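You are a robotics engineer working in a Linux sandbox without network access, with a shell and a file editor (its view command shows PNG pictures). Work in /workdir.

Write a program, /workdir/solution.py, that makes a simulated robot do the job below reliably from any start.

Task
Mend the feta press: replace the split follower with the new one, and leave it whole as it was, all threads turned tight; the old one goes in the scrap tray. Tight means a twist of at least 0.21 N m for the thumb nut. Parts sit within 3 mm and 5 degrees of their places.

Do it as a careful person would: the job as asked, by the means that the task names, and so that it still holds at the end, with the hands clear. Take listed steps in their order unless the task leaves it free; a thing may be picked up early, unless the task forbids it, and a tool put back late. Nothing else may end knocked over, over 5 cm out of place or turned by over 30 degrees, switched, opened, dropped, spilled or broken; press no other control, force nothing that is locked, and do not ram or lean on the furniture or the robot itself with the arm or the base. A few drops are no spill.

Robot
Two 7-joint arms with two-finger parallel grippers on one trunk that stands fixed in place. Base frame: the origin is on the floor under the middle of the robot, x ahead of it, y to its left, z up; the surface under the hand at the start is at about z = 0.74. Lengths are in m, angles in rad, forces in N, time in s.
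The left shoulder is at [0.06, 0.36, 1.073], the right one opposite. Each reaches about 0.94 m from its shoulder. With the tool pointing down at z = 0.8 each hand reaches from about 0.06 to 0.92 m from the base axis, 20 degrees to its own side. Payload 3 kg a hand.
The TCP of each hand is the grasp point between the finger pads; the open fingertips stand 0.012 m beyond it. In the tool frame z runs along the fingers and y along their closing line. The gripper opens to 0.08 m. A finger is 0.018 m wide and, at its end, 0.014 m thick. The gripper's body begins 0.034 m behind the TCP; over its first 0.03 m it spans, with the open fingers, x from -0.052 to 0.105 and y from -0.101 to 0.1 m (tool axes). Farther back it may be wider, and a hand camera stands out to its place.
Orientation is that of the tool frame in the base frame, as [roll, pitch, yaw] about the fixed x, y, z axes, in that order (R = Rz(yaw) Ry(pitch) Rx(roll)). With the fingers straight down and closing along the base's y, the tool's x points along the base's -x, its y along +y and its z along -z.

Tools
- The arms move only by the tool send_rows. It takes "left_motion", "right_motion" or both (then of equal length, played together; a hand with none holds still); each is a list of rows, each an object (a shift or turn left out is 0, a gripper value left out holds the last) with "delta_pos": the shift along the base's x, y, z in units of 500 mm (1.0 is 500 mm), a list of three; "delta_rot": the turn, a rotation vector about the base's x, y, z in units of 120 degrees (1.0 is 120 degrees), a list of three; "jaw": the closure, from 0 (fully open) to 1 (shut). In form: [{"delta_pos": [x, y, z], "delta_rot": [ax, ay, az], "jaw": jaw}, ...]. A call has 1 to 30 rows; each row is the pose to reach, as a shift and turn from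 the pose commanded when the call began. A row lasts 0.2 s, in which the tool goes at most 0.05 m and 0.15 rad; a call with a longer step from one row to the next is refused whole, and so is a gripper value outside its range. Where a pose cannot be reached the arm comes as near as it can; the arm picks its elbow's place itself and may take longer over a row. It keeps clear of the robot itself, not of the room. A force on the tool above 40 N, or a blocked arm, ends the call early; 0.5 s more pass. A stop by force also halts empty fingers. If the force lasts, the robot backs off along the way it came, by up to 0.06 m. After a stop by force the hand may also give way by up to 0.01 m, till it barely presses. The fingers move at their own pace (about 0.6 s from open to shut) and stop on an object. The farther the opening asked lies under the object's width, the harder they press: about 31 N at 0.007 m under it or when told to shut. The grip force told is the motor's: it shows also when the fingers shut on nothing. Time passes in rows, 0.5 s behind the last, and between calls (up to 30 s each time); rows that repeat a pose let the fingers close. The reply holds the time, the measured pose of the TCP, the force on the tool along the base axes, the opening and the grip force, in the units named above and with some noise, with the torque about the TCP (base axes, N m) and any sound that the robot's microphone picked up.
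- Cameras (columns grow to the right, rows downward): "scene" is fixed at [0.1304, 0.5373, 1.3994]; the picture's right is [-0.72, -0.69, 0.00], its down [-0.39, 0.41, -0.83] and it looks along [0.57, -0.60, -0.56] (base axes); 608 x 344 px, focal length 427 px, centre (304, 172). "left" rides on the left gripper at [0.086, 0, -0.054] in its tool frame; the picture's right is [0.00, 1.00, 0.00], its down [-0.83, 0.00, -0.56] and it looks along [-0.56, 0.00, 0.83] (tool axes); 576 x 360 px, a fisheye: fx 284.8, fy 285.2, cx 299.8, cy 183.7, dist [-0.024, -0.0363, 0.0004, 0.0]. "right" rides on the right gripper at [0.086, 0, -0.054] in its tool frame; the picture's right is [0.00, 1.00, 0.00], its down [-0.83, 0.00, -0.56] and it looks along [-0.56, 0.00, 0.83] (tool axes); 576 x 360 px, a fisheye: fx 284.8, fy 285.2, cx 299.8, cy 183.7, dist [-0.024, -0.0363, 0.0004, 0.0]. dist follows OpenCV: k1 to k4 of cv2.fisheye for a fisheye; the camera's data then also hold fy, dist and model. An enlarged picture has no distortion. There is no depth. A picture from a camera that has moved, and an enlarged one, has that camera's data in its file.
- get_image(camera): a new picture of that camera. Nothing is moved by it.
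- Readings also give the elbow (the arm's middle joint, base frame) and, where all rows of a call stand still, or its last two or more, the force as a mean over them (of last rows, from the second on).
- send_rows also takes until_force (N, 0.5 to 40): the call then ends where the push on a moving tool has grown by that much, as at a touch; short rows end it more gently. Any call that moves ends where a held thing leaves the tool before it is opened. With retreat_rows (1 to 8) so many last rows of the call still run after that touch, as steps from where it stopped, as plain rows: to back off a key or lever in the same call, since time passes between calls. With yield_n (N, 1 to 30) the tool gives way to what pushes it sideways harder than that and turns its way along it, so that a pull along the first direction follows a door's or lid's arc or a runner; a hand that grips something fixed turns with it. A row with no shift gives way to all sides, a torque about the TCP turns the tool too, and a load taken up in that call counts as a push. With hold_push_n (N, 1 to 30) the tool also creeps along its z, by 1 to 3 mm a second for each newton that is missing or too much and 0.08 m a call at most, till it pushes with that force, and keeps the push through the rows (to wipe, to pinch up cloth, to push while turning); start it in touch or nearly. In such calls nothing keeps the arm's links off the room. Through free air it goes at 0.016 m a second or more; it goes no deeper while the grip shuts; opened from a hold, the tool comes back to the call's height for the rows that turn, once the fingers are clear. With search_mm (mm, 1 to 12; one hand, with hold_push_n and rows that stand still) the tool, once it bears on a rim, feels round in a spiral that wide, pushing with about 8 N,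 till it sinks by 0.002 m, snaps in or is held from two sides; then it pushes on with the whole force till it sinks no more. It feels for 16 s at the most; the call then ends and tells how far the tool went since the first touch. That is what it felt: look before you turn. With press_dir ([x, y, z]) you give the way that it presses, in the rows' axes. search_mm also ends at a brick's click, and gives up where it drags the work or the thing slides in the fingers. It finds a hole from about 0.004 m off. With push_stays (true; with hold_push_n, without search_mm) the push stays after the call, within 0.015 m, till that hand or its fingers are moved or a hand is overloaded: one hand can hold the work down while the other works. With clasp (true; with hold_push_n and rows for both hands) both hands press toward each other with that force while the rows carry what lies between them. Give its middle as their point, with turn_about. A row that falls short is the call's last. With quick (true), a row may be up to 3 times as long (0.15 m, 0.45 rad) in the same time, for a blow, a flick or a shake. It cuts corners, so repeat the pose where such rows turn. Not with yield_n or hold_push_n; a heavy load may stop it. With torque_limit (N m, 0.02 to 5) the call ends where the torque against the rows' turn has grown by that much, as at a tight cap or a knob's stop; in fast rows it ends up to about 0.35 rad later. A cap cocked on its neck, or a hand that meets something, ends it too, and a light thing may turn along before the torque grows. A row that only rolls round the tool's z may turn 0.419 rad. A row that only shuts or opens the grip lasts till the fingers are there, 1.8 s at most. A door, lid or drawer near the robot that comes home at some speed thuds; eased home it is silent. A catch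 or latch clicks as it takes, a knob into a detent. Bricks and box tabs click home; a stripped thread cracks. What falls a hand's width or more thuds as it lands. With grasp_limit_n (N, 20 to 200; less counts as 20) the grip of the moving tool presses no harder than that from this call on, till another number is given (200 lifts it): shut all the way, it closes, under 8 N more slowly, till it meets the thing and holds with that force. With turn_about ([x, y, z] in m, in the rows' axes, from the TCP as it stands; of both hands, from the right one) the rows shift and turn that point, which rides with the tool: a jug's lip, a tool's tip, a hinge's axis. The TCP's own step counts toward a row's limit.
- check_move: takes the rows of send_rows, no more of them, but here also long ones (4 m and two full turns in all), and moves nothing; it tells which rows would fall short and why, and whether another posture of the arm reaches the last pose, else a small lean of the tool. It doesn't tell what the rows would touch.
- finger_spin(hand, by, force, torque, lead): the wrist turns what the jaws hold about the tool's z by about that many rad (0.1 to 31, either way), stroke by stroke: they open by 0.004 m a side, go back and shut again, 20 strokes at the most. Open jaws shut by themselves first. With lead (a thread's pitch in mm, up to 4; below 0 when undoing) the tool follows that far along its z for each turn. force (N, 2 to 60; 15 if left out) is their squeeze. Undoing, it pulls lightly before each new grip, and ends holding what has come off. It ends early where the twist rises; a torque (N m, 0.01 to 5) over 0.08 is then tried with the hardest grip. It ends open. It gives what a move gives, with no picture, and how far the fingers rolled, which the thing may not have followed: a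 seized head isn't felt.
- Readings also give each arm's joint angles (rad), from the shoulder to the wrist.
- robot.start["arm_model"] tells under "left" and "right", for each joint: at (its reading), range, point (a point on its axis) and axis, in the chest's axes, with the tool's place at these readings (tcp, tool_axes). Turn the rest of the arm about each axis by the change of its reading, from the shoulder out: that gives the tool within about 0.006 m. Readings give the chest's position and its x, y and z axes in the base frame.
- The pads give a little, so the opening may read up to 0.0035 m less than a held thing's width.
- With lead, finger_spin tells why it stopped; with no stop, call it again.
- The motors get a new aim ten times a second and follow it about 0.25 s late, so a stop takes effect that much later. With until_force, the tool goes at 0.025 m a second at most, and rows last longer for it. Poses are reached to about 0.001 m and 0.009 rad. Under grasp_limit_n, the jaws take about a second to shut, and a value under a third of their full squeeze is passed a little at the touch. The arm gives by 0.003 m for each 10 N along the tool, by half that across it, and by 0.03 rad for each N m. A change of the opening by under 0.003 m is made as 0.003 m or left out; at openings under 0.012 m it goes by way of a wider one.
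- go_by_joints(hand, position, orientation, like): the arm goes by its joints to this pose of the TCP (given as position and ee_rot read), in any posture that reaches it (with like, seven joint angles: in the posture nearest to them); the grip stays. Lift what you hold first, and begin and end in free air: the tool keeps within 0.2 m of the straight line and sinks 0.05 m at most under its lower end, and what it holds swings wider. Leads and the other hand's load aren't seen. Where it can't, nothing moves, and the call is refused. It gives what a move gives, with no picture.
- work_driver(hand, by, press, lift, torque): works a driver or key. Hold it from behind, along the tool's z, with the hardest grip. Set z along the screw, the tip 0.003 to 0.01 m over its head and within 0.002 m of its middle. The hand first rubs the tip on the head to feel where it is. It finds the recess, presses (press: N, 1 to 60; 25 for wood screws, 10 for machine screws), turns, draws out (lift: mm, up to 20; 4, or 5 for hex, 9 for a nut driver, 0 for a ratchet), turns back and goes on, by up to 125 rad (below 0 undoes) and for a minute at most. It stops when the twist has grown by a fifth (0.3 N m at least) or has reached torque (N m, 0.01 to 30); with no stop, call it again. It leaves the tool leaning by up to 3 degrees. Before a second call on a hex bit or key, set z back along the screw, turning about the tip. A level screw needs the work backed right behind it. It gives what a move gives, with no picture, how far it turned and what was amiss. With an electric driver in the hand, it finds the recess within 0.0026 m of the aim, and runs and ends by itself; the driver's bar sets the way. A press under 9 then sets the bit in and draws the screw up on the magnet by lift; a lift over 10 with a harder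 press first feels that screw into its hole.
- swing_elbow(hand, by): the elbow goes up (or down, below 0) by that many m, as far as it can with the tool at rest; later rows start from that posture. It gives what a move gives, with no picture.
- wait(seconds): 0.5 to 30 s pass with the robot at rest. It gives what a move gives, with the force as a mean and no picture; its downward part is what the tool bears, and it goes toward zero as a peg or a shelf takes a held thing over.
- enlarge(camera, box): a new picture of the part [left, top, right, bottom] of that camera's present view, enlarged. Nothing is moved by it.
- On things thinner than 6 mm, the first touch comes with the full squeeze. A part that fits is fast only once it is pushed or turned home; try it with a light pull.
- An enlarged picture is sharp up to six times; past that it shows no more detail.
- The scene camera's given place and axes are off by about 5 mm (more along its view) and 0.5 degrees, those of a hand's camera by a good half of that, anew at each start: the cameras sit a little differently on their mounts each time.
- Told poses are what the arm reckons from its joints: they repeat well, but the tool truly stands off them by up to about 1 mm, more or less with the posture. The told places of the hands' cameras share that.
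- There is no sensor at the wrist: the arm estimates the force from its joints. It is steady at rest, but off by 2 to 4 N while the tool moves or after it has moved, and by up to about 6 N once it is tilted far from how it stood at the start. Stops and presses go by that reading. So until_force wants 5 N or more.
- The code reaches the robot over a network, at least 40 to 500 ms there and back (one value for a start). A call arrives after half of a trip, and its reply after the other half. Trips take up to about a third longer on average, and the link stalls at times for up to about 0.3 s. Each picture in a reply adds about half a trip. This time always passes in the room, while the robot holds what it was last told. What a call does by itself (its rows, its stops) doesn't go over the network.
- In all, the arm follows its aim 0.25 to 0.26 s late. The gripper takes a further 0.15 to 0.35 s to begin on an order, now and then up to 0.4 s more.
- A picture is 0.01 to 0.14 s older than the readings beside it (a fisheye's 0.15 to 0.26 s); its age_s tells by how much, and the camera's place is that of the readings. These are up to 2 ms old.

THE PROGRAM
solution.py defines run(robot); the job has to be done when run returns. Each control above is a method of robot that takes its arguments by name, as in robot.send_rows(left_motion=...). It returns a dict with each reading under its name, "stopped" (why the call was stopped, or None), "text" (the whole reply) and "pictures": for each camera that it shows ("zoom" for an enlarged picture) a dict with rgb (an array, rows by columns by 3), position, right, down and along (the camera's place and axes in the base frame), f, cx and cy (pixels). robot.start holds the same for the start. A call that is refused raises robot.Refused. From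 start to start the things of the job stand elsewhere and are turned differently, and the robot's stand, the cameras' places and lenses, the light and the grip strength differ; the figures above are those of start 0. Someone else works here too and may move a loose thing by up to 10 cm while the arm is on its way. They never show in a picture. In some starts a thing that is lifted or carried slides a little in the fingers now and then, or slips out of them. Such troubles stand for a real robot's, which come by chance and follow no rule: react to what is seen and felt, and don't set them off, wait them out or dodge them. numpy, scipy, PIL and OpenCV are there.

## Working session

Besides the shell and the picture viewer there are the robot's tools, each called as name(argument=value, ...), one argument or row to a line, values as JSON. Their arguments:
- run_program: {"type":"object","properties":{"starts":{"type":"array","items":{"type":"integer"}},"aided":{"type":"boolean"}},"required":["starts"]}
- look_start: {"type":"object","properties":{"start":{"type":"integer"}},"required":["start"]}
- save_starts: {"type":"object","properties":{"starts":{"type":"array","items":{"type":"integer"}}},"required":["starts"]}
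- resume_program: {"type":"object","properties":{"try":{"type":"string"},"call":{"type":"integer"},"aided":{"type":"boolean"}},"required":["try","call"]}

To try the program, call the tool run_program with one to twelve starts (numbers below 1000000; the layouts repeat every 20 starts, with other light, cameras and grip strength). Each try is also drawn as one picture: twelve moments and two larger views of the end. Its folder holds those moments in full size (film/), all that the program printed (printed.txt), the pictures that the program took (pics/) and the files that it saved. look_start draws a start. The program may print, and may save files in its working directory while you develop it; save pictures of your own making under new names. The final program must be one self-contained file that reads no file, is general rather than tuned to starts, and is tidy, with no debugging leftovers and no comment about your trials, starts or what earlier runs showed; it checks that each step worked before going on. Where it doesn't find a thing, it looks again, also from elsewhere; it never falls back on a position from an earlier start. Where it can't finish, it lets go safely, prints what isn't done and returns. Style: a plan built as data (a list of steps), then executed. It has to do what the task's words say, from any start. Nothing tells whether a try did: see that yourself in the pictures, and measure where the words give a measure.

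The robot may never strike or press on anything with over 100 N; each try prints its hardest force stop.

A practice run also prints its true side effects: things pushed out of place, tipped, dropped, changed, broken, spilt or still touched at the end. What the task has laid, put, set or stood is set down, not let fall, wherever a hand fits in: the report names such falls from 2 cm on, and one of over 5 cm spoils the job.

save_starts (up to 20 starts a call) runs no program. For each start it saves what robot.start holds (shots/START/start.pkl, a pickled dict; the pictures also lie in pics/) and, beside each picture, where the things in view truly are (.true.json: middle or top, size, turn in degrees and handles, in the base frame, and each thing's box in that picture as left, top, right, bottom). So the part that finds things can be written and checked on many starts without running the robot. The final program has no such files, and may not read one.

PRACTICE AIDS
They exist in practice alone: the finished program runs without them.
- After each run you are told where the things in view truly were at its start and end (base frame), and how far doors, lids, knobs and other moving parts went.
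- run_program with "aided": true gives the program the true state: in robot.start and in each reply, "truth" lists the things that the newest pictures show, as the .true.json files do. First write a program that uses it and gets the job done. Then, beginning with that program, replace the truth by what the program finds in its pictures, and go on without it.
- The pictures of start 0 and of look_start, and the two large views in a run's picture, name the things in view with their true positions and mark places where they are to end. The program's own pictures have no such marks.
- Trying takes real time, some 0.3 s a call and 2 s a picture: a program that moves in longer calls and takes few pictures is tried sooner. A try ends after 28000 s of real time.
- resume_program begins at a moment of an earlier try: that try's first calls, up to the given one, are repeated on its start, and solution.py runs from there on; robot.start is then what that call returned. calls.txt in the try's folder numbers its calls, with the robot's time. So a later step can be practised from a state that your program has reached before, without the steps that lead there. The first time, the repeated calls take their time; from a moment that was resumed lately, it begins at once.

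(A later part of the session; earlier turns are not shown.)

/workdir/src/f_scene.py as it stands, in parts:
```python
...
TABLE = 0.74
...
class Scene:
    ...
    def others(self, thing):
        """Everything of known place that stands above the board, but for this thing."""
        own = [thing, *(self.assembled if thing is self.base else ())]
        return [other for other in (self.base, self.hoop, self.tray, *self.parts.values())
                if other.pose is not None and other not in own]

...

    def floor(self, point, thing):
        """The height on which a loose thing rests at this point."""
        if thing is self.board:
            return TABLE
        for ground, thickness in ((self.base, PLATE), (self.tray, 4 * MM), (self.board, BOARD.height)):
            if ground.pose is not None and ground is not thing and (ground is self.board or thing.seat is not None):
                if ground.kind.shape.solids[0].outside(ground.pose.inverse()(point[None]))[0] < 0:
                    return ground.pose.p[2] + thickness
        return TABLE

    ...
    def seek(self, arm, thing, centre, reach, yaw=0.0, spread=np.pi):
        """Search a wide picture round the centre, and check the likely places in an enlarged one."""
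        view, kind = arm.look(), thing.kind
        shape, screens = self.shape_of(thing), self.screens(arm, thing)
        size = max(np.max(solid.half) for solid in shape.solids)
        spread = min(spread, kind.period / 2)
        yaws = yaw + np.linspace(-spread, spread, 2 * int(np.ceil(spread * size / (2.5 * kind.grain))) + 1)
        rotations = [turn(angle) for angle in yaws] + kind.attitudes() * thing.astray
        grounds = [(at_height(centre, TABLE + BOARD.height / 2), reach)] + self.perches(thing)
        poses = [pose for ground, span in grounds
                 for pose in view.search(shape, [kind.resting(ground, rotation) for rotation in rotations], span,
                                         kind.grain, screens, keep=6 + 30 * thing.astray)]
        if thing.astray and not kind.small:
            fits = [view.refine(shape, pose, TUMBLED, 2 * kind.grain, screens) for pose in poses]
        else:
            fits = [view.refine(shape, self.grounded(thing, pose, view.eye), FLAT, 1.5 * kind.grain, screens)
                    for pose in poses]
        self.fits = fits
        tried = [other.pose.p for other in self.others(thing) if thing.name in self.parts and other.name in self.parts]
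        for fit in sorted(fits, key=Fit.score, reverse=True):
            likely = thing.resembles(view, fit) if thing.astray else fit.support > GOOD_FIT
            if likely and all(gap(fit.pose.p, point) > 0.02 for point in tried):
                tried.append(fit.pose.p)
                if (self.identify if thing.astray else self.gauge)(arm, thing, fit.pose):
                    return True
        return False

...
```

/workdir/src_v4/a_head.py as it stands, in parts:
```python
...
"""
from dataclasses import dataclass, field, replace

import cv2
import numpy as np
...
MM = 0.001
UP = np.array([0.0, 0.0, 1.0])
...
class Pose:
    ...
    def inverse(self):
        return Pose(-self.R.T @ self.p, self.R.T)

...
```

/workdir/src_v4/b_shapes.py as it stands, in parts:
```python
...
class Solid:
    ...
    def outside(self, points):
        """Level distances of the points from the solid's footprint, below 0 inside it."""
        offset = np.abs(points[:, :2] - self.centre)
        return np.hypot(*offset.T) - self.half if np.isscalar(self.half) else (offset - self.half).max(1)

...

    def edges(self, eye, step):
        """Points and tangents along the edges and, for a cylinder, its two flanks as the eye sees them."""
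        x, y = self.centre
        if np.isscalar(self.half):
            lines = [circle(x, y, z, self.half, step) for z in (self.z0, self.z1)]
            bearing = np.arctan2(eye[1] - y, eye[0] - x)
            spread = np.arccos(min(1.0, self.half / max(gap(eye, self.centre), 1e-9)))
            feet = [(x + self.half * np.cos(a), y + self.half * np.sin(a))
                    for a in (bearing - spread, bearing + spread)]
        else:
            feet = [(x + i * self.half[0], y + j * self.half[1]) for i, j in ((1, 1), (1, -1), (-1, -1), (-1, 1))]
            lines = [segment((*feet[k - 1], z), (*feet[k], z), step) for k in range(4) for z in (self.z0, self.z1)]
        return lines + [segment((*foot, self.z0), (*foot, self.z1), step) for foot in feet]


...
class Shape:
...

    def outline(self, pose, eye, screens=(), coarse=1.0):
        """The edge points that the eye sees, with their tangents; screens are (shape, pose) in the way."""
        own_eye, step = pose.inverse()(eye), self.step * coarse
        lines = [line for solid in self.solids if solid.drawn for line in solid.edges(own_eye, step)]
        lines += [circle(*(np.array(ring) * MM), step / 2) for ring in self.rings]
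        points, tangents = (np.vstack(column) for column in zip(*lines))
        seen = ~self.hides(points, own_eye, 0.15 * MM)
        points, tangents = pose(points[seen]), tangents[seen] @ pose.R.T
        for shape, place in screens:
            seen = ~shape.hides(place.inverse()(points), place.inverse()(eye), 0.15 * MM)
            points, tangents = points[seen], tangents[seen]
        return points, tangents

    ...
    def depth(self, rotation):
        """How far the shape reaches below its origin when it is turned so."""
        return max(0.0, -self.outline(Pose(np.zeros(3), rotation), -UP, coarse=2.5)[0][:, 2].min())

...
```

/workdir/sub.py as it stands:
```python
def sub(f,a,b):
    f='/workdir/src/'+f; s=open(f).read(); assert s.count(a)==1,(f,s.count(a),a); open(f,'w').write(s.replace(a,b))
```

```bash
cd /workdir && cat > /tmp/p.py <<'E'
from sub import sub
sub('a_head.py','from dataclasses import dataclass, field, replace\n','from dataclasses import dataclass, field, replace\nfrom functools import cached_property\n')
sub('b_shapes.py','''    def edges(self, eye, step):''','''    def overtop(self, points, margin):
        """How far the solid's top stands above the lowest of the points that come within the margin of it."""
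        return self.z1 - points[self.outside(points) < margin, 2].min(initial=np.inf)

    def swallows(self, points, depth):
        """Does any of the points lie so deep within the solid?"""
        level = points[(points[:, 2] > self.z0) & (points[:, 2] < self.z1 - depth)]
        return not self.wall and self.outside(level).min(initial=1.0) < -depth

    def edges(self, eye, step):''')
sub('b_shapes.py','''    def outline(self, pose, eye''','''    @cached_property
    def points(self):
        """Points along the solids' edges and within them."""
        edges = np.vstack([line[0] for solid in self.solids for line in solid.edges(UP, 5 * MM)])
        return np.vstack([edges, edges[::3] * [0.5, 0.5, 1]]) if self.step == 3 * MM else edges

    def outline(self, pose, eye''')
sub('b_shapes.py','''        return max(0.0, -self.outline(Pose(np.zeros(3), rotation), -UP, coarse=2.5)[0][:, 2].min())''','''        return max(0.0, -(self.points @ rotation[2]).min())''')
sub('f_scene.py','''    def floor(self, point, thing):''','''    def headroom(self, points, thing):
        """How far the points have to be raised to pass just over all that stands near them."""
        return 12 * MM + max(TABLE + 0.033 - points[:, 2].min(), *(
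            solid.overtop(other.pose.inverse()(points), 0.02)
            for other in self.others(thing) for solid in other.kind.shape.solids))

    def possible(self, thing, pose):
        """Could the thing lie so, without reaching into the table or into another thing?"""
        def enters(one, other, relative):
            return any(solid.swallows(relative(one.points), 6 * MM) for solid in other.solids)

        shape = thing.kind.shape
        return pose(shape.points)[:, 2].min() > TABLE - 0.012 and not any(
            enters(shape, other.kind.shape, other.pose.inverse() * pose)
            or enters(other.kind.shape, shape, pose.inverse() * other.pose) for other in self.others(thing))

    def floor(self, point, thing):''')
sub('f_scene.py','''        self.fits = fits
''','''        self.fits = [fit for fit in fits if self.possible(thing, fit.pose)]
''')
E
PYTHONPATH=. python3 /tmp/p.py; sh build.sh; (python3 t20.py 103 104 105 > /tmp/a.txt &  python3 t20.py 106 107 108 109 > /tmp/b.txt; wait); cat /tmp/a.txt /tmp/b.txt
```

```text
1566 solution.py
103 086 off 0.12 GOOD 0.78/0.63 w0.21 d[ 0  0 -2] t124 BAD 0.74/0.59 w0.04 d[-111  190   34] t126 cpu 9
103 088 off 0.12 GOOD 0.79/0.69 w0.23 d[0 3 1] t119 BAD 0.77/0.60 w0.04 d[-122  201   28] t132 cpu 9
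103 089 off 0.12 GOOD 0.83/0.57 w0.20 d[-1  2 -3] t122 BAD 0.87/0.73 w0.04 d[-121  173   32] t135 cpu 12
103 090 off 0.12 GOOD 0.70/0.57 w0.20 d[ 0  1 -2] t125 BAD 0.71/0.64 w0.03 d[-153  209   41] t109 cpu 11
103 091 off 0.28 GOOD - BAD 0.72/0.59 w0.05 d[-125  189   22] t118 cpu 11
103 093 off 0.11 GOOD 0.75/0.60 w0.23 d[ 0  1 -3] t124 BAD 0.67/0.51 w0.23 d[ 13 -39   2] t121 cpu 14
103 095 off 0.27 GOOD - BAD 0.66/0.46 w0.04 d[-102  207   43] t94 cpu 11
104 084 off 0.11 GOOD 0.75/0.66 w0.15 d[ 3 -1 -4] t122 BAD 0.86/0.65 w0.03 d[-155  -76   36] t130 cpu 10
104 089 off 0.11 GOOD 0.79/0.68 w0.14 d[ 0 -2 -7] t124 BAD 0.64/0.52 w0.14 d[19 16 -4] t125 cpu 15
104 094 off 0.11 GOOD - BAD 0.83/0.65 w0.04 d[-152  -47   41] t136 cpu 14
104 097 off 0.11 GOOD 0.79/0.69 w0.16 d[ 0 -1 -7] t122 BAD 0.70/0.49 w0.03 d[-182  -75   45] t108 cpu 15
105 097 off 0.00 GOOD 0.45/0.40 w0.20 d[-2  0 -2] t9 BAD 0.51/0.23 w0.22 d[-65 -36 -65] t13 cpu 11
105 098 off 0.00 GOOD 0.89/0.70 w0.19 d[2 0 1] t2 BAD 0.65/0.15 w0.18 d[  8 -35  10] t9 cpu 11
105 099 off 0.00 GOOD 0.31/0.19 w0.24 d[ 0 -1  2] t8 BAD 0.52/0.17 w-0.02 d[ 126   47 -164] t29 cpu 12
106 092 off 0.02 GOOD 0.76/0.55 w0.08 d[-2 -2 -2] t34 BAD 0.54/0.37 w0.09 d[-15  17  12] t33 cpu 9
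106 100 off 0.02 GOOD 0.67/0.48 w0.10 d[-3 -3 -3] t35 BAD 0.66/0.27 w0.09 d[ -2  -2 -24] t131 cpu 9
106 105 off 0.02 GOOD 0.82/0.69 w0.08 d[-2 -3  1] t34 BAD 0.86/0.69 w0.07 d[ 24  35 -22] t122 cpu 11
106 112 off 0.02 GOOD 0.72/0.60 w0.09 d[-3 -2 -3] t35 BAD 0.67/0.46 w0.09 d[-27   2 -18] t116 cpu 15
107 094 off 0.03 GOOD - BAD 0.84/0.57 w0.03 d[ 28 125  -2] t128 cpu 15
107 098 off 0.03 GOOD 0.83/0.68 w0.18 d[ 2 -1 -1] t92 BAD 0.63/0.47 w0.17 d[48 38  1] t88 cpu 11
107 103 off 0.03 GOOD 0.74/0.61 w0.19 d[ 1  1 -1] t93 BAD 0.85/0.67 w0.03 d[ 32 118   1] t125 cpu 12
107 106 off 0.03 GOOD 0.83/0.71 w0.19 d[ 1  2 -3] t93 BAD 0.75/0.55 w0.02 d[ -5 135   8] t112 cpu 13
108 119 off 0.20 GOOD - BAD 0.52/0.35 w0.02 d[368  -4 162] t6 cpu 9
108 121 off 0.20 GOOD - BAD 0.56/0.34 w0.07 d[370  19 173] t22 cpu 12
108 124 off 0.20 GOOD - BAD 0.59/0.40 w0.03 d[364   7 169] t28 cpu 11
108 127 off 0.20 GOOD - BAD 0.59/0.06 w0.12 d[197 -49   0] t22 cpu 11
109 098 off 0.23 GOOD - BAD 0.73/0.64 w0.08 d[-131  313   35] t121 cpu 14
109 099 off 0.23 GOOD - BAD 0.69/0.55 w0.07 d[-147  259   68] t33 cpu 14
109 100 off 0.23 GOOD - BAD 0.86/0.72 w0.09 d[-146  284   36] t127 cpu 14
109 101 off 0.23 GOOD - BAD 0.66/0.46 w0.06 d[-189  322   33] t89 cpu 13
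109 104 off 0.39 GOOD - BAD 0.75/0.65 w0.06 d[-130  284   35] t119 cpu 9
109 105 off 0.13 GOOD 0.73/0.54 w0.26 d[-2  1 -2] t109 BAD 0.81/0.59 w0.07 d[-150  310   29] t125 cpu 13
109 107 off 0.29 GOOD - BAD 0.83/0.66 w0.07 d[-144  294   25] t126 cpu 9
```

```bash
cd /workdir && ls && wc -l src/* && cat build.sh && diff -rq src src_v4
```

```text
aided1.py
aided2.py
build.sh
chaos.py
chaos_fixed.py
clean.py
dev.py
exp1.py
fake.py
head1.py
lib.py
m.py
mont.py
mounts.pkl
off.py
pics
pl.sh
runs
shots
solution.py
src
src_v1
src_v2
src_v3
src_v4
start0
sub.py
t1.py
t10.py
t11.py
t12.py
t13.py
t14.py
t15.py
t16.py
t17.py
t18.py
t19.py
t2.py
t20.py
t3.py
t4.py
t5.py
t6.py
t7.py
t8.py
t8b.py
t9.py
tab.py
v
vis.py
   77 src/a_head.py
  130 src/b_shapes.py
   51 src/c_models.py
  142 src/d_vision.py
  209 src/e_arm.py
  230 src/f_scene.py
  574 src/g_job.py
   56 src/h_plan.py
 1469 total
cd /workdir; cat src/[a-h]_*.py > clean.py; if [ "$1" = clean ]; then cp clean.py solution.py; else cat clean.py dev.py > solution.py; fi; python3 -c "import solution" && python3 -m pyflakes clean.py 2>/dev/null; wc -l solution.py
Files src/a_head.py and src_v4/a_head.py differ
Files src/b_shapes.py and src_v4/b_shapes.py differ
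Files src/c_models.py and src_v4/c_models.py differ
Files src/d_vision.py and src_v4/d_vision.py differ
Files src/f_scene.py and src_v4/f_scene.py differ
```

```bash
cd /workdir && cat src/a_head.py src/b_shapes.py src/c_models.py src/d_vision.py
```

```text
"""Mend the feta press: swap its split follower for the new one and put it together again.

Parts are found by fitting the outlines of simple solid models to the edges in the hand
cameras' pictures. The job is the list PLAN at the end of this file; every step checks its result.
Lengths are in m, except in the part models, which are written in mm.
"""
from dataclasses import dataclass, field, replace
from functools import cached_property

import cv2
import numpy as np
from scipy.spatial.transform import Rotation

cv2.setNumThreads(1)

MM = 0.001
UP = np.array([0.0, 0.0, 1.0])


class Trouble(Exception):
    """A step did not work out; it may be tried again."""


def turn(yaw):
    return Rotation.from_rotvec(yaw * UP).as_matrix()


def rotvec(matrix):
    return Rotation.from_matrix(matrix).as_rotvec()


def spin(vector):
    return Rotation.from_rotvec(vector).as_matrix()


def wrap(angle, period=2 * np.pi):
    return (angle + period / 2) % period - period / 2


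def gap(a, b):
    """Level distance between two points."""
    return float(np.hypot(a[0] - b[0], a[1] - b[1]))


def at_height(point, z):
    return np.array([point[0], point[1], z])


def grid(*ticks):
    return np.stack(np.meshgrid(*ticks), -1).reshape(-1, len(ticks))


@dataclass
class Pose:
    p: np.ndarray
    R: np.ndarray = field(default_factory=lambda: np.eye(3))

    def __call__(self, points):
        return np.asarray(points) @ self.R.T + self.p

    def __mul__(self, other):
        return Pose(self(other.p), self.R @ other.R)

    def inverse(self):
        return Pose(-self.R.T @ self.p, self.R.T)

    def shifted(self, by):
        return Pose(self.p + by, self.R)

    @property
    def yaw(self):
        return float(np.arctan2(self.R[1, 0], self.R[0, 0]))

    @property
    def tilt(self):
        return float(np.arccos(np.clip(self.R[2, 2], -1, 1)))


# ---------------------------------------------------------------- models of the things

@dataclass
class Solid:
    """An upright cylinder (half is its radius) or box (half is a pair), in m; hollow if it has a wall."""
    centre: np.ndarray
    half: object
    z0: float
    z1: float
    drawn: bool = True
    wall: float = 0.0

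    def blocks(self, points, eye, slack):
        """Which of the points this solid hides from the eye."""
        start = points - [*self.centre, 0.0]
        ray = eye - points
        ray = np.where(np.abs(ray) < 1e-9, 1e-9, ray)
        spans = [np.array([self.z0 + slack - start[:, 2], self.z1 - slack - start[:, 2]]) / ray[:, 2]]
        if np.isscalar(self.half):
            a = (ray[:, :2] ** 2).sum(1)
            b = (ray[:, :2] * start[:, :2]).sum(1)
            c = (start[:, :2] ** 2).sum(1) - (self.half - slack) ** 2
            root = np.sqrt(np.maximum(b * b - a * c, 0))
            spans.append(np.array([-b - root, -b + root]) / a)
        else:
            for k in (0, 1):
                half = self.half[k] - slack
                spans.append(np.array([-half - start[:, k], half - start[:, k]]) / ray[:, k])
        enter = np.max([s.min(0) for s in spans], 0)
        leave = np.min([s.max(0) for s in spans], 0)
        hidden = np.minimum(leave, 1) > np.maximum(enter, 0)
        if self.wall:
            at_rim = points + ray * spans[0][1][:, None]
            hidden &= np.maximum(self.outside(points), self.outside(at_rim)) > -self.wall
        return hidden

    def outside(self, points):
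        """Level distances of the points from the solid's footprint, below 0 inside it."""
        offset = np.abs(points[:, :2] - self.centre)
        return np.hypot(*offset.T) - self.half if np.isscalar(self.half) else (offset - self.half).max(1)

    def clearance(self, points):
        """How far the points pass beside the solid when they come down from above."""
        outside = self.outside(points[points[:, 2] < self.z1 + MM])
        return (np.maximum(outside, -outside - self.wall) if self.wall else outside).min(initial=1.0)

    def overtop(self, points, margin):
        """How far the solid's top stands above the lowest of the points that come within the margin of it."""
        return self.z1 - points[self.outside(points) < margin, 2].min(initial=np.inf)

    def swallows(self, points, depth):
        """Does any of the points lie so deep within the solid?"""
        level = points[(points[:, 2] > self.z0) & (points[:, 2] < self.z1 - depth)]
        return not self.wall and self.outside(level).min(initial=1.0) < -depth

    def edges(self, eye, step):
        """Points and tangents along the edges and, for a cylinder, its two flanks as the eye sees them."""
        x, y = self.centre
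        if np.isscalar(self.half):
            lines = [circle(x, y, z, self.half, step) for z in (self.z0, self.z1)]
            bearing = np.arctan2(eye[1] - y, eye[0] - x)
            spread = np.arccos(min(1.0, self.half / max(gap(eye, self.centre), 1e-9)))
            feet = [(x + self.half * np.cos(a), y + self.half * np.sin(a))
                    for a in (bearing - spread, bearing + spread)]
        else:
            feet = [(x + i * self.half[0], y + j * self.half[1]) for i, j in ((1, 1), (1, -1), (-1, -1), (-1, 1))]
            lines = [segment((*feet[k - 1], z), (*feet[k], z), step) for k in range(4) for z in (self.z0, self.z1)]
        return lines + [segment((*foot, self.z0), (*foot, self.z1), step) for foot in feet]


def circle(x, y, z, radius, step):
    angles = np.linspace(0, 2 * np.pi, max(16, int(2 * np.pi * radius / step)), endpoint=False)
    cos, sin, zero = np.cos(angles), np.sin(angles), 0 * angles
    return np.c_[x + radius * cos, y + radius * sin, z + zero], np.c_[-sin, cos, zero]


def segment(a, b, step):
    a, b = np.array(a), np.array(b)
    length = np.linalg.norm(b - a)
    count = max(1, int(length / step))
    share = (np.arange(count)[:, None] + 0.5) / count
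    return a + share * (b - a), np.tile((b - a) / length, (count, 1))


def cylinder(radius, z0, z1, y=0.0, drawn=True, wall=0.0):
    return Solid(np.array([0.0, y]) * MM, radius * MM, z0 * MM, z1 * MM, drawn, wall * MM)


def box(length, width, z0, z1, y=0.0, wall=0.0):
    return Solid(np.array([0.0, y]) * MM, (length / 2 * MM, width / 2 * MM), z0 * MM, z1 * MM, True, wall * MM)


@dataclass
class Shape:
    """Solids, and rings (x, y, z, radius in mm) drawn on their faces; step is the outline's grain."""
    solids: list
    rings: list = field(default_factory=list)
    step: float = 1.5 * MM

    @cached_property
    def points(self):
        """Points along the solids' edges and within them."""
        edges = np.vstack([line[0] for solid in self.solids for line in solid.edges(UP, 5 * MM)])
        return np.vstack([edges, edges[::3] * [0.5, 0.5, 1]]) if self.step == 3 * MM else edges

    def outline(self, pose, eye, screens=(), coarse=1.0):
        """The edge points that the eye sees, with their tangents; screens are (shape, pose) in the way."""
        own_eye, step = pose.inverse()(eye), self.step * coarse
        lines = [line for solid in self.solids if solid.drawn for line in solid.edges(own_eye, step)]
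        lines += [circle(*(np.array(ring) * MM), step / 2) for ring in self.rings]
        points, tangents = (np.vstack(column) for column in zip(*lines))
        seen = ~self.hides(points, own_eye, 0.15 * MM)
        points, tangents = pose(points[seen]), tangents[seen] @ pose.R.T
        for shape, place in screens:
            seen = ~shape.hides(place.inverse()(points), place.inverse()(eye), 0.15 * MM)
            points, tangents = points[seen], tangents[seen]
        return points, tangents

    def hides(self, points, eye, slack):
        return np.any([solid.blocks(points, eye, slack) for solid in self.solids], 0)

    def depth(self, rotation):
        """How far the shape reaches below its origin when it is turned so."""
        return max(0.0, -(self.points @ rotation[2]).min())

    def solids_at(self, offset):
        return [replace(solid, centre=solid.centre + offset[:2], z0=solid.z0 + offset[2], z1=solid.z1 + offset[2])
                for solid in self.solids]


@dataclass(eq=False)
class Kind:
    """A sort of thing.

    period: the turn after which it looks the same, 0 if it is round. grip: the TCP's height over its foot.
    tips: the angles from upright at which it may come to rest after a fall.
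    """
    shape: Shape
    height: float
    period: float = 0.0
    width: float = 0.0
    grip: float = 0.0
    tips: tuple = ()

    @property
    def grain(self):
        """The step of a search for it in a wide picture."""
        return 1.4 * self.shape.step

    @property
    def small(self):
        """A picture tells how far off a large thing is; a small one is taken to lie on the ground."""
        return self.shape.step < 2 * MM

    def resting(self, point, rotation):
        """Its pose when it rests, turned so, with its middle over this point of the ground."""
        return Pose(point - at_height(rotation[:, 2] * self.height / 2, -self.shape.depth(rotation)), rotation)

    def attitudes(self):
        """The ways in which it may lie other than upright."""
        return [turn(yaw) @ spin([0, tip, 0]) for tip in self.tips
                for yaw in np.linspace(0, 2 * np.pi, 1 if tip == np.pi else 16 if self.small else 24, endpoint=False)]


STUD_SPAN = 75
NUT = Kind(Shape([cylinder(15.9, 6.3, 15), cylinder(9, 0, 6.3), cylinder(14.6, 15, 15.9, drawn=False)],
                 [(0, 0, 16, 4.33), (0, 0, 16, 14.9), (0, 0, 0, 4.33)]),
           16 * MM, width=31 * MM, grip=14 * MM, tips=(0.95, np.pi / 2, np.pi))
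SPACER = Kind(Shape([cylinder(11, 0.6, 19.6)], [(0, 0, 20, 4.6), (0, 0, 0, 4.6)]),
              20 * MM, width=22 * MM, grip=16 * MM, tips=(np.pi / 2,))
BAR = Kind(Shape([box(31.6, 196, 0, 16)], [(0, STUD_SPAN, 16, 5), (0, -STUD_SPAN, 16, 5)], 3 * MM),
           16 * MM, np.pi, width=32 * MM, grip=17 * MM)
FOLLOWER = Kind(Shape([cylinder(43.5, 1.5, 28.6), cylinder(14.8, 28.6, 88.8)], step=3 * MM),
                90 * MM, width=30 * MM, grip=78 * MM, tips=(0.6, np.pi / 2, 2.05))
HOOP = Kind(Shape([cylinder(47.9, 8, 60, wall=3.3)]), 60 * MM)
STUD = Kind(Shape([cylinder(4, -10, -1.5), cylinder(2.9, -1.5, -0.1, drawn=False)], [(0, 0, 0, 2.95)], 0.8 * MM), 0.0)
BASE = Kind(Shape([box(130, 200, 0, 20), cylinder(3.8, 26, 157, y=STUD_SPAN), cylinder(3.8, 26, 157, y=-STUD_SPAN)],
                  step=4 * MM), 158 * MM, np.pi)
TRAY = Kind(Shape([box(138, 138, 0, 24.5, wall=5)], step=4 * MM), 25 * MM, np.pi / 2)
BOARD = Kind(Shape([box(260, 700, 0, 9), box(244, 684, 8.5, 9.1)], step=7 * MM), 9 * MM, np.pi)

# ---------------------------------------------------------------- seeing

@dataclass
class Fit:
    """support: the share of the outline that lies on edges. all_round: the same, in its worst direction."""
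    pose: Pose
    support: float = 0.0
    all_round: float = 0.0

    def score(self):
        return self.support + self.all_round


def all_round(scores, normals):
    """The mean score of those outline points that face the way in which the scores are worst."""
    angles = np.arange(8) * np.pi / 8
    facing = (normals @ [np.cos(angles), np.sin(angles)]) ** 8
    return (scores @ facing / (facing.sum(0) + 0.02 * len(normals))).min(-1)


class View:
    """A picture with its camera; mount is the camera's shift and turn from where it is said to be."""

    def __init__(self, picture, mount=np.zeros(6)):
        self.picture = picture
        said = Pose(np.array(picture["position"]), np.array([picture[k] for k in ("right", "down", "along")]).T)
        self.camera = said * Pose(mount[:3], spin(mount[3:]))
        self.eye = self.camera.p
        self.slopes = {}

    def project(self, points):
        lens = self.picture
        x, y, z = np.moveaxis((points - self.eye) @ self.camera.R, -1, 0)
        if lens.get("model") == "fisheye":
            off_axis = np.maximum(np.hypot(x, y), 1e-9)
            angle = np.minimum(np.arctan2(off_axis, z), 1.4)
            scale = angle * (1 + np.polyval([*lens["dist"][::-1], 0], angle * angle)) / off_axis
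        else:
            scale = 1 / np.maximum(z, 1e-3)
        return np.stack([lens["cx"] + lens["f"] * x * scale, lens["cy"] + lens.get("fy", lens["f"]) * y * scale], -1)

    def pixel_size(self, point):
        own = self.camera.inverse()(point)
        return (np.linalg.norm(own) if self.picture.get("model") == "fisheye" else own[2]) / self.picture["f"]

    def inside(self, pixels, margin=3):
        height, width = self.picture["rgb"].shape[:2]
        return np.all((pixels > margin) & (pixels < [width - 1 - margin, height - 1 - margin]), -1)

    def edge_field(self, blur):
        """Per pixel: the colour gradient's structure tensor as (trace, xx - yy, 2 xy)."""
        blur = round(float(blur), 1)
        if blur not in self.slopes:
            lab = cv2.cvtColor(self.picture["rgb"].astype(np.float32) / 255, cv2.COLOR_RGB2Lab)
            lab = cv2.GaussianBlur(lab * np.float32([1.0, 1.5, 1.5]), (0, 0), blur)
            gx, gy = (cv2.Sobel(lab, cv2.CV_32F, i, 1 - i, scale=np.hypot(blur, 1.2) / 8) for i in (1, 0))
            xx, yy, xy = (gx * gx).sum(2), (gy * gy).sum(2), (gx * gy).sum(2)
            self.slopes[blur] = np.dstack([xx + yy, xx - yy, 2 * xy])
        return self.slopes[blur]

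    def sample(self, blur, pixels, normals):
        """Squared edge strength at the pixels: in all, and its excess along the normals over that across."""
        pixels = pixels.astype(np.float32)
        values = cv2.remap(self.edge_field(blur), pixels[..., 0], pixels[..., 1], cv2.INTER_LINEAR)
        nx, ny = normals[..., 0], normals[..., 1]
        return values[..., 0], values[..., 1] * (nx * nx - ny * ny) + values[..., 2] * 2 * nx * ny

    def warmth(self, shape, pose):
        """How much redder than blue the picture is within the shape's first solid."""
        solid = shape.solids[0]
        across = np.linspace(-0.6, 0.6, 5) * np.min(solid.half)
        pixels = self.project(pose(grid(across, across, np.linspace(solid.z0, solid.z1, 5)[1:-1])))
        colours = cv2.remap(self.picture["rgb"], pixels[None].astype(np.float32), None, cv2.INTER_NEAREST)[0] + 1.0
        return np.median((colours[:, 0] - colours[:, 2]) / colours.sum(1))

    def trace(self, points, tangents):
        pixels = self.project(points)
        along = self.project(points + 0.1 * MM * tangents) - pixels
        along /= np.maximum(np.linalg.norm(along, axis=-1, keepdims=True), 1e-9)
        return pixels, along[..., ::-1] * [1, -1]

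    def search(self, shape, guesses, reach, grain, screens=(), axes=np.eye(3)[:2], keep=3):
        """The best matches of the outline on a grid that reaches so far round each guess, along two axes."""
        reach = np.broadcast_to(reach, 2)
        cells = np.ceil(reach / 0.03).astype(int)
        halves = reach / cells
        shifts = grid(*(np.linspace(-half, half, 2 * int(np.ceil(half / grain)) + 1) for half in halves)) @ axes
        middles = grid(*((2 * np.arange(n) + 1 - n) * half for n, half in zip(cells, halves))) @ axes
        blur = max(1.0, round(0.6 * grain / self.pixel_size(guesses[0].p)))
        found = []
        for guess in guesses:
            whole = len(shape.outline(guess, self.eye, coarse=2.5)[0])
            for middle in middles:
                pose = guess.shifted(middle)
                points, tangents = shape.outline(pose, self.eye, screens, coarse=2.5)
                pixels, normals = self.trace(points, tangents)
                if self.inside(pixels).sum() < 0.25 * whole:
                    continue
                energy, excess = self.sample(blur, self.project(points + shifts[:, None]), normals)
                scores = excess / (energy + 4.0)
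                match = (scores.mean(1) + all_round(scores, normals)) * min(1.0, len(points) / (0.7 * whole))
                found.append((match.max(), pose.shifted(shifts[match.argmax()])))
        return [pose for _, pose in sorted(found, key=lambda item: -item[0])[:keep]]

    def refine(self, shape, pose, freedom, slack, screens=(), axes=np.eye(3)):
        """Draw the outline onto the nearest edges. freedom: how far shifts and turns along axes may go."""
        freedom = np.array(freedom, float)
        free = freedom > 0
        blur = 1.0 if self.picture.get("model") == "fisheye" else 1.5
        first = max(2.5, slack / self.pixel_size(pose.p))
        moved = np.zeros(free.sum())
        for reach in [*np.geomspace(first, 2.5, 5), 2.5]:
            points, tangents = shape.outline(pose, self.eye, screens)
            pixels, normals = self.trace(points, tangents)
            seen = self.inside(pixels)
            if seen.sum() < max(12, 0.4 * len(seen)):
                return Fit(pose)
            points, pixels, normals = points[seen], pixels[seen], normals[seen]
            offsets = np.linspace(-reach - 1, reach + 1, 8 * int(reach) + 9)
            energy, excess = self.sample(blur, pixels[:, None] + offsets[:, None] * normals[:, None], normals[:, None])
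            strength = np.sqrt(np.maximum(excess, 0))
            peaks = np.zeros(strength.shape)
            peaks[:, 1:-1] = (strength[:, 1:-1] >= strength[:, :-2]) & (strength[:, 1:-1] > strength[:, 2:])
            clear = peaks * np.maximum(excess, 0) / (energy + 2.0)
            best = (clear * strength ** 0.3 * np.exp(-0.5 * (offsets / reach) ** 2)).argmax(1)
            miss, trust = offsets[best], clear[np.arange(len(best)), best]
            moves = [np.tile(a, (len(points), 1)) for a in axes] + [np.cross(a, points - pose.p) for a in axes]
            slope = np.stack([((self.project(points + 1e-4 * m) - pixels) * normals).sum(1) / 1e-4
                              for m, used in zip(moves, free) if used], 1)
            stiff, step = 1 / freedom[free] ** 2, np.zeros(free.sum())
            for _ in range(5):
                weight = 0.1 * trust / (1 + ((miss - slope @ step) / (0.45 * reach)) ** 2) ** 2
                step = np.linalg.solve(slope.T @ (weight[:, None] * slope) + np.diag(stiff),
                                       slope.T @ (weight * miss) - stiff * moved)
            moved += step
            change = np.zeros(6)
            change[free] = step
            pose = Pose(pose.p + change[:3] @ axes, spin(change[3:] @ axes) @ pose.R)
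        on_edge = trust * (np.abs(miss - slope @ step) < 2.5)
        in_sight = len(points) / len(shape.outline(pose, self.eye)[0])
        return Fit(pose, on_edge.mean(), all_round(on_edge, normals) * min(1.0, in_sight / 0.7))
```

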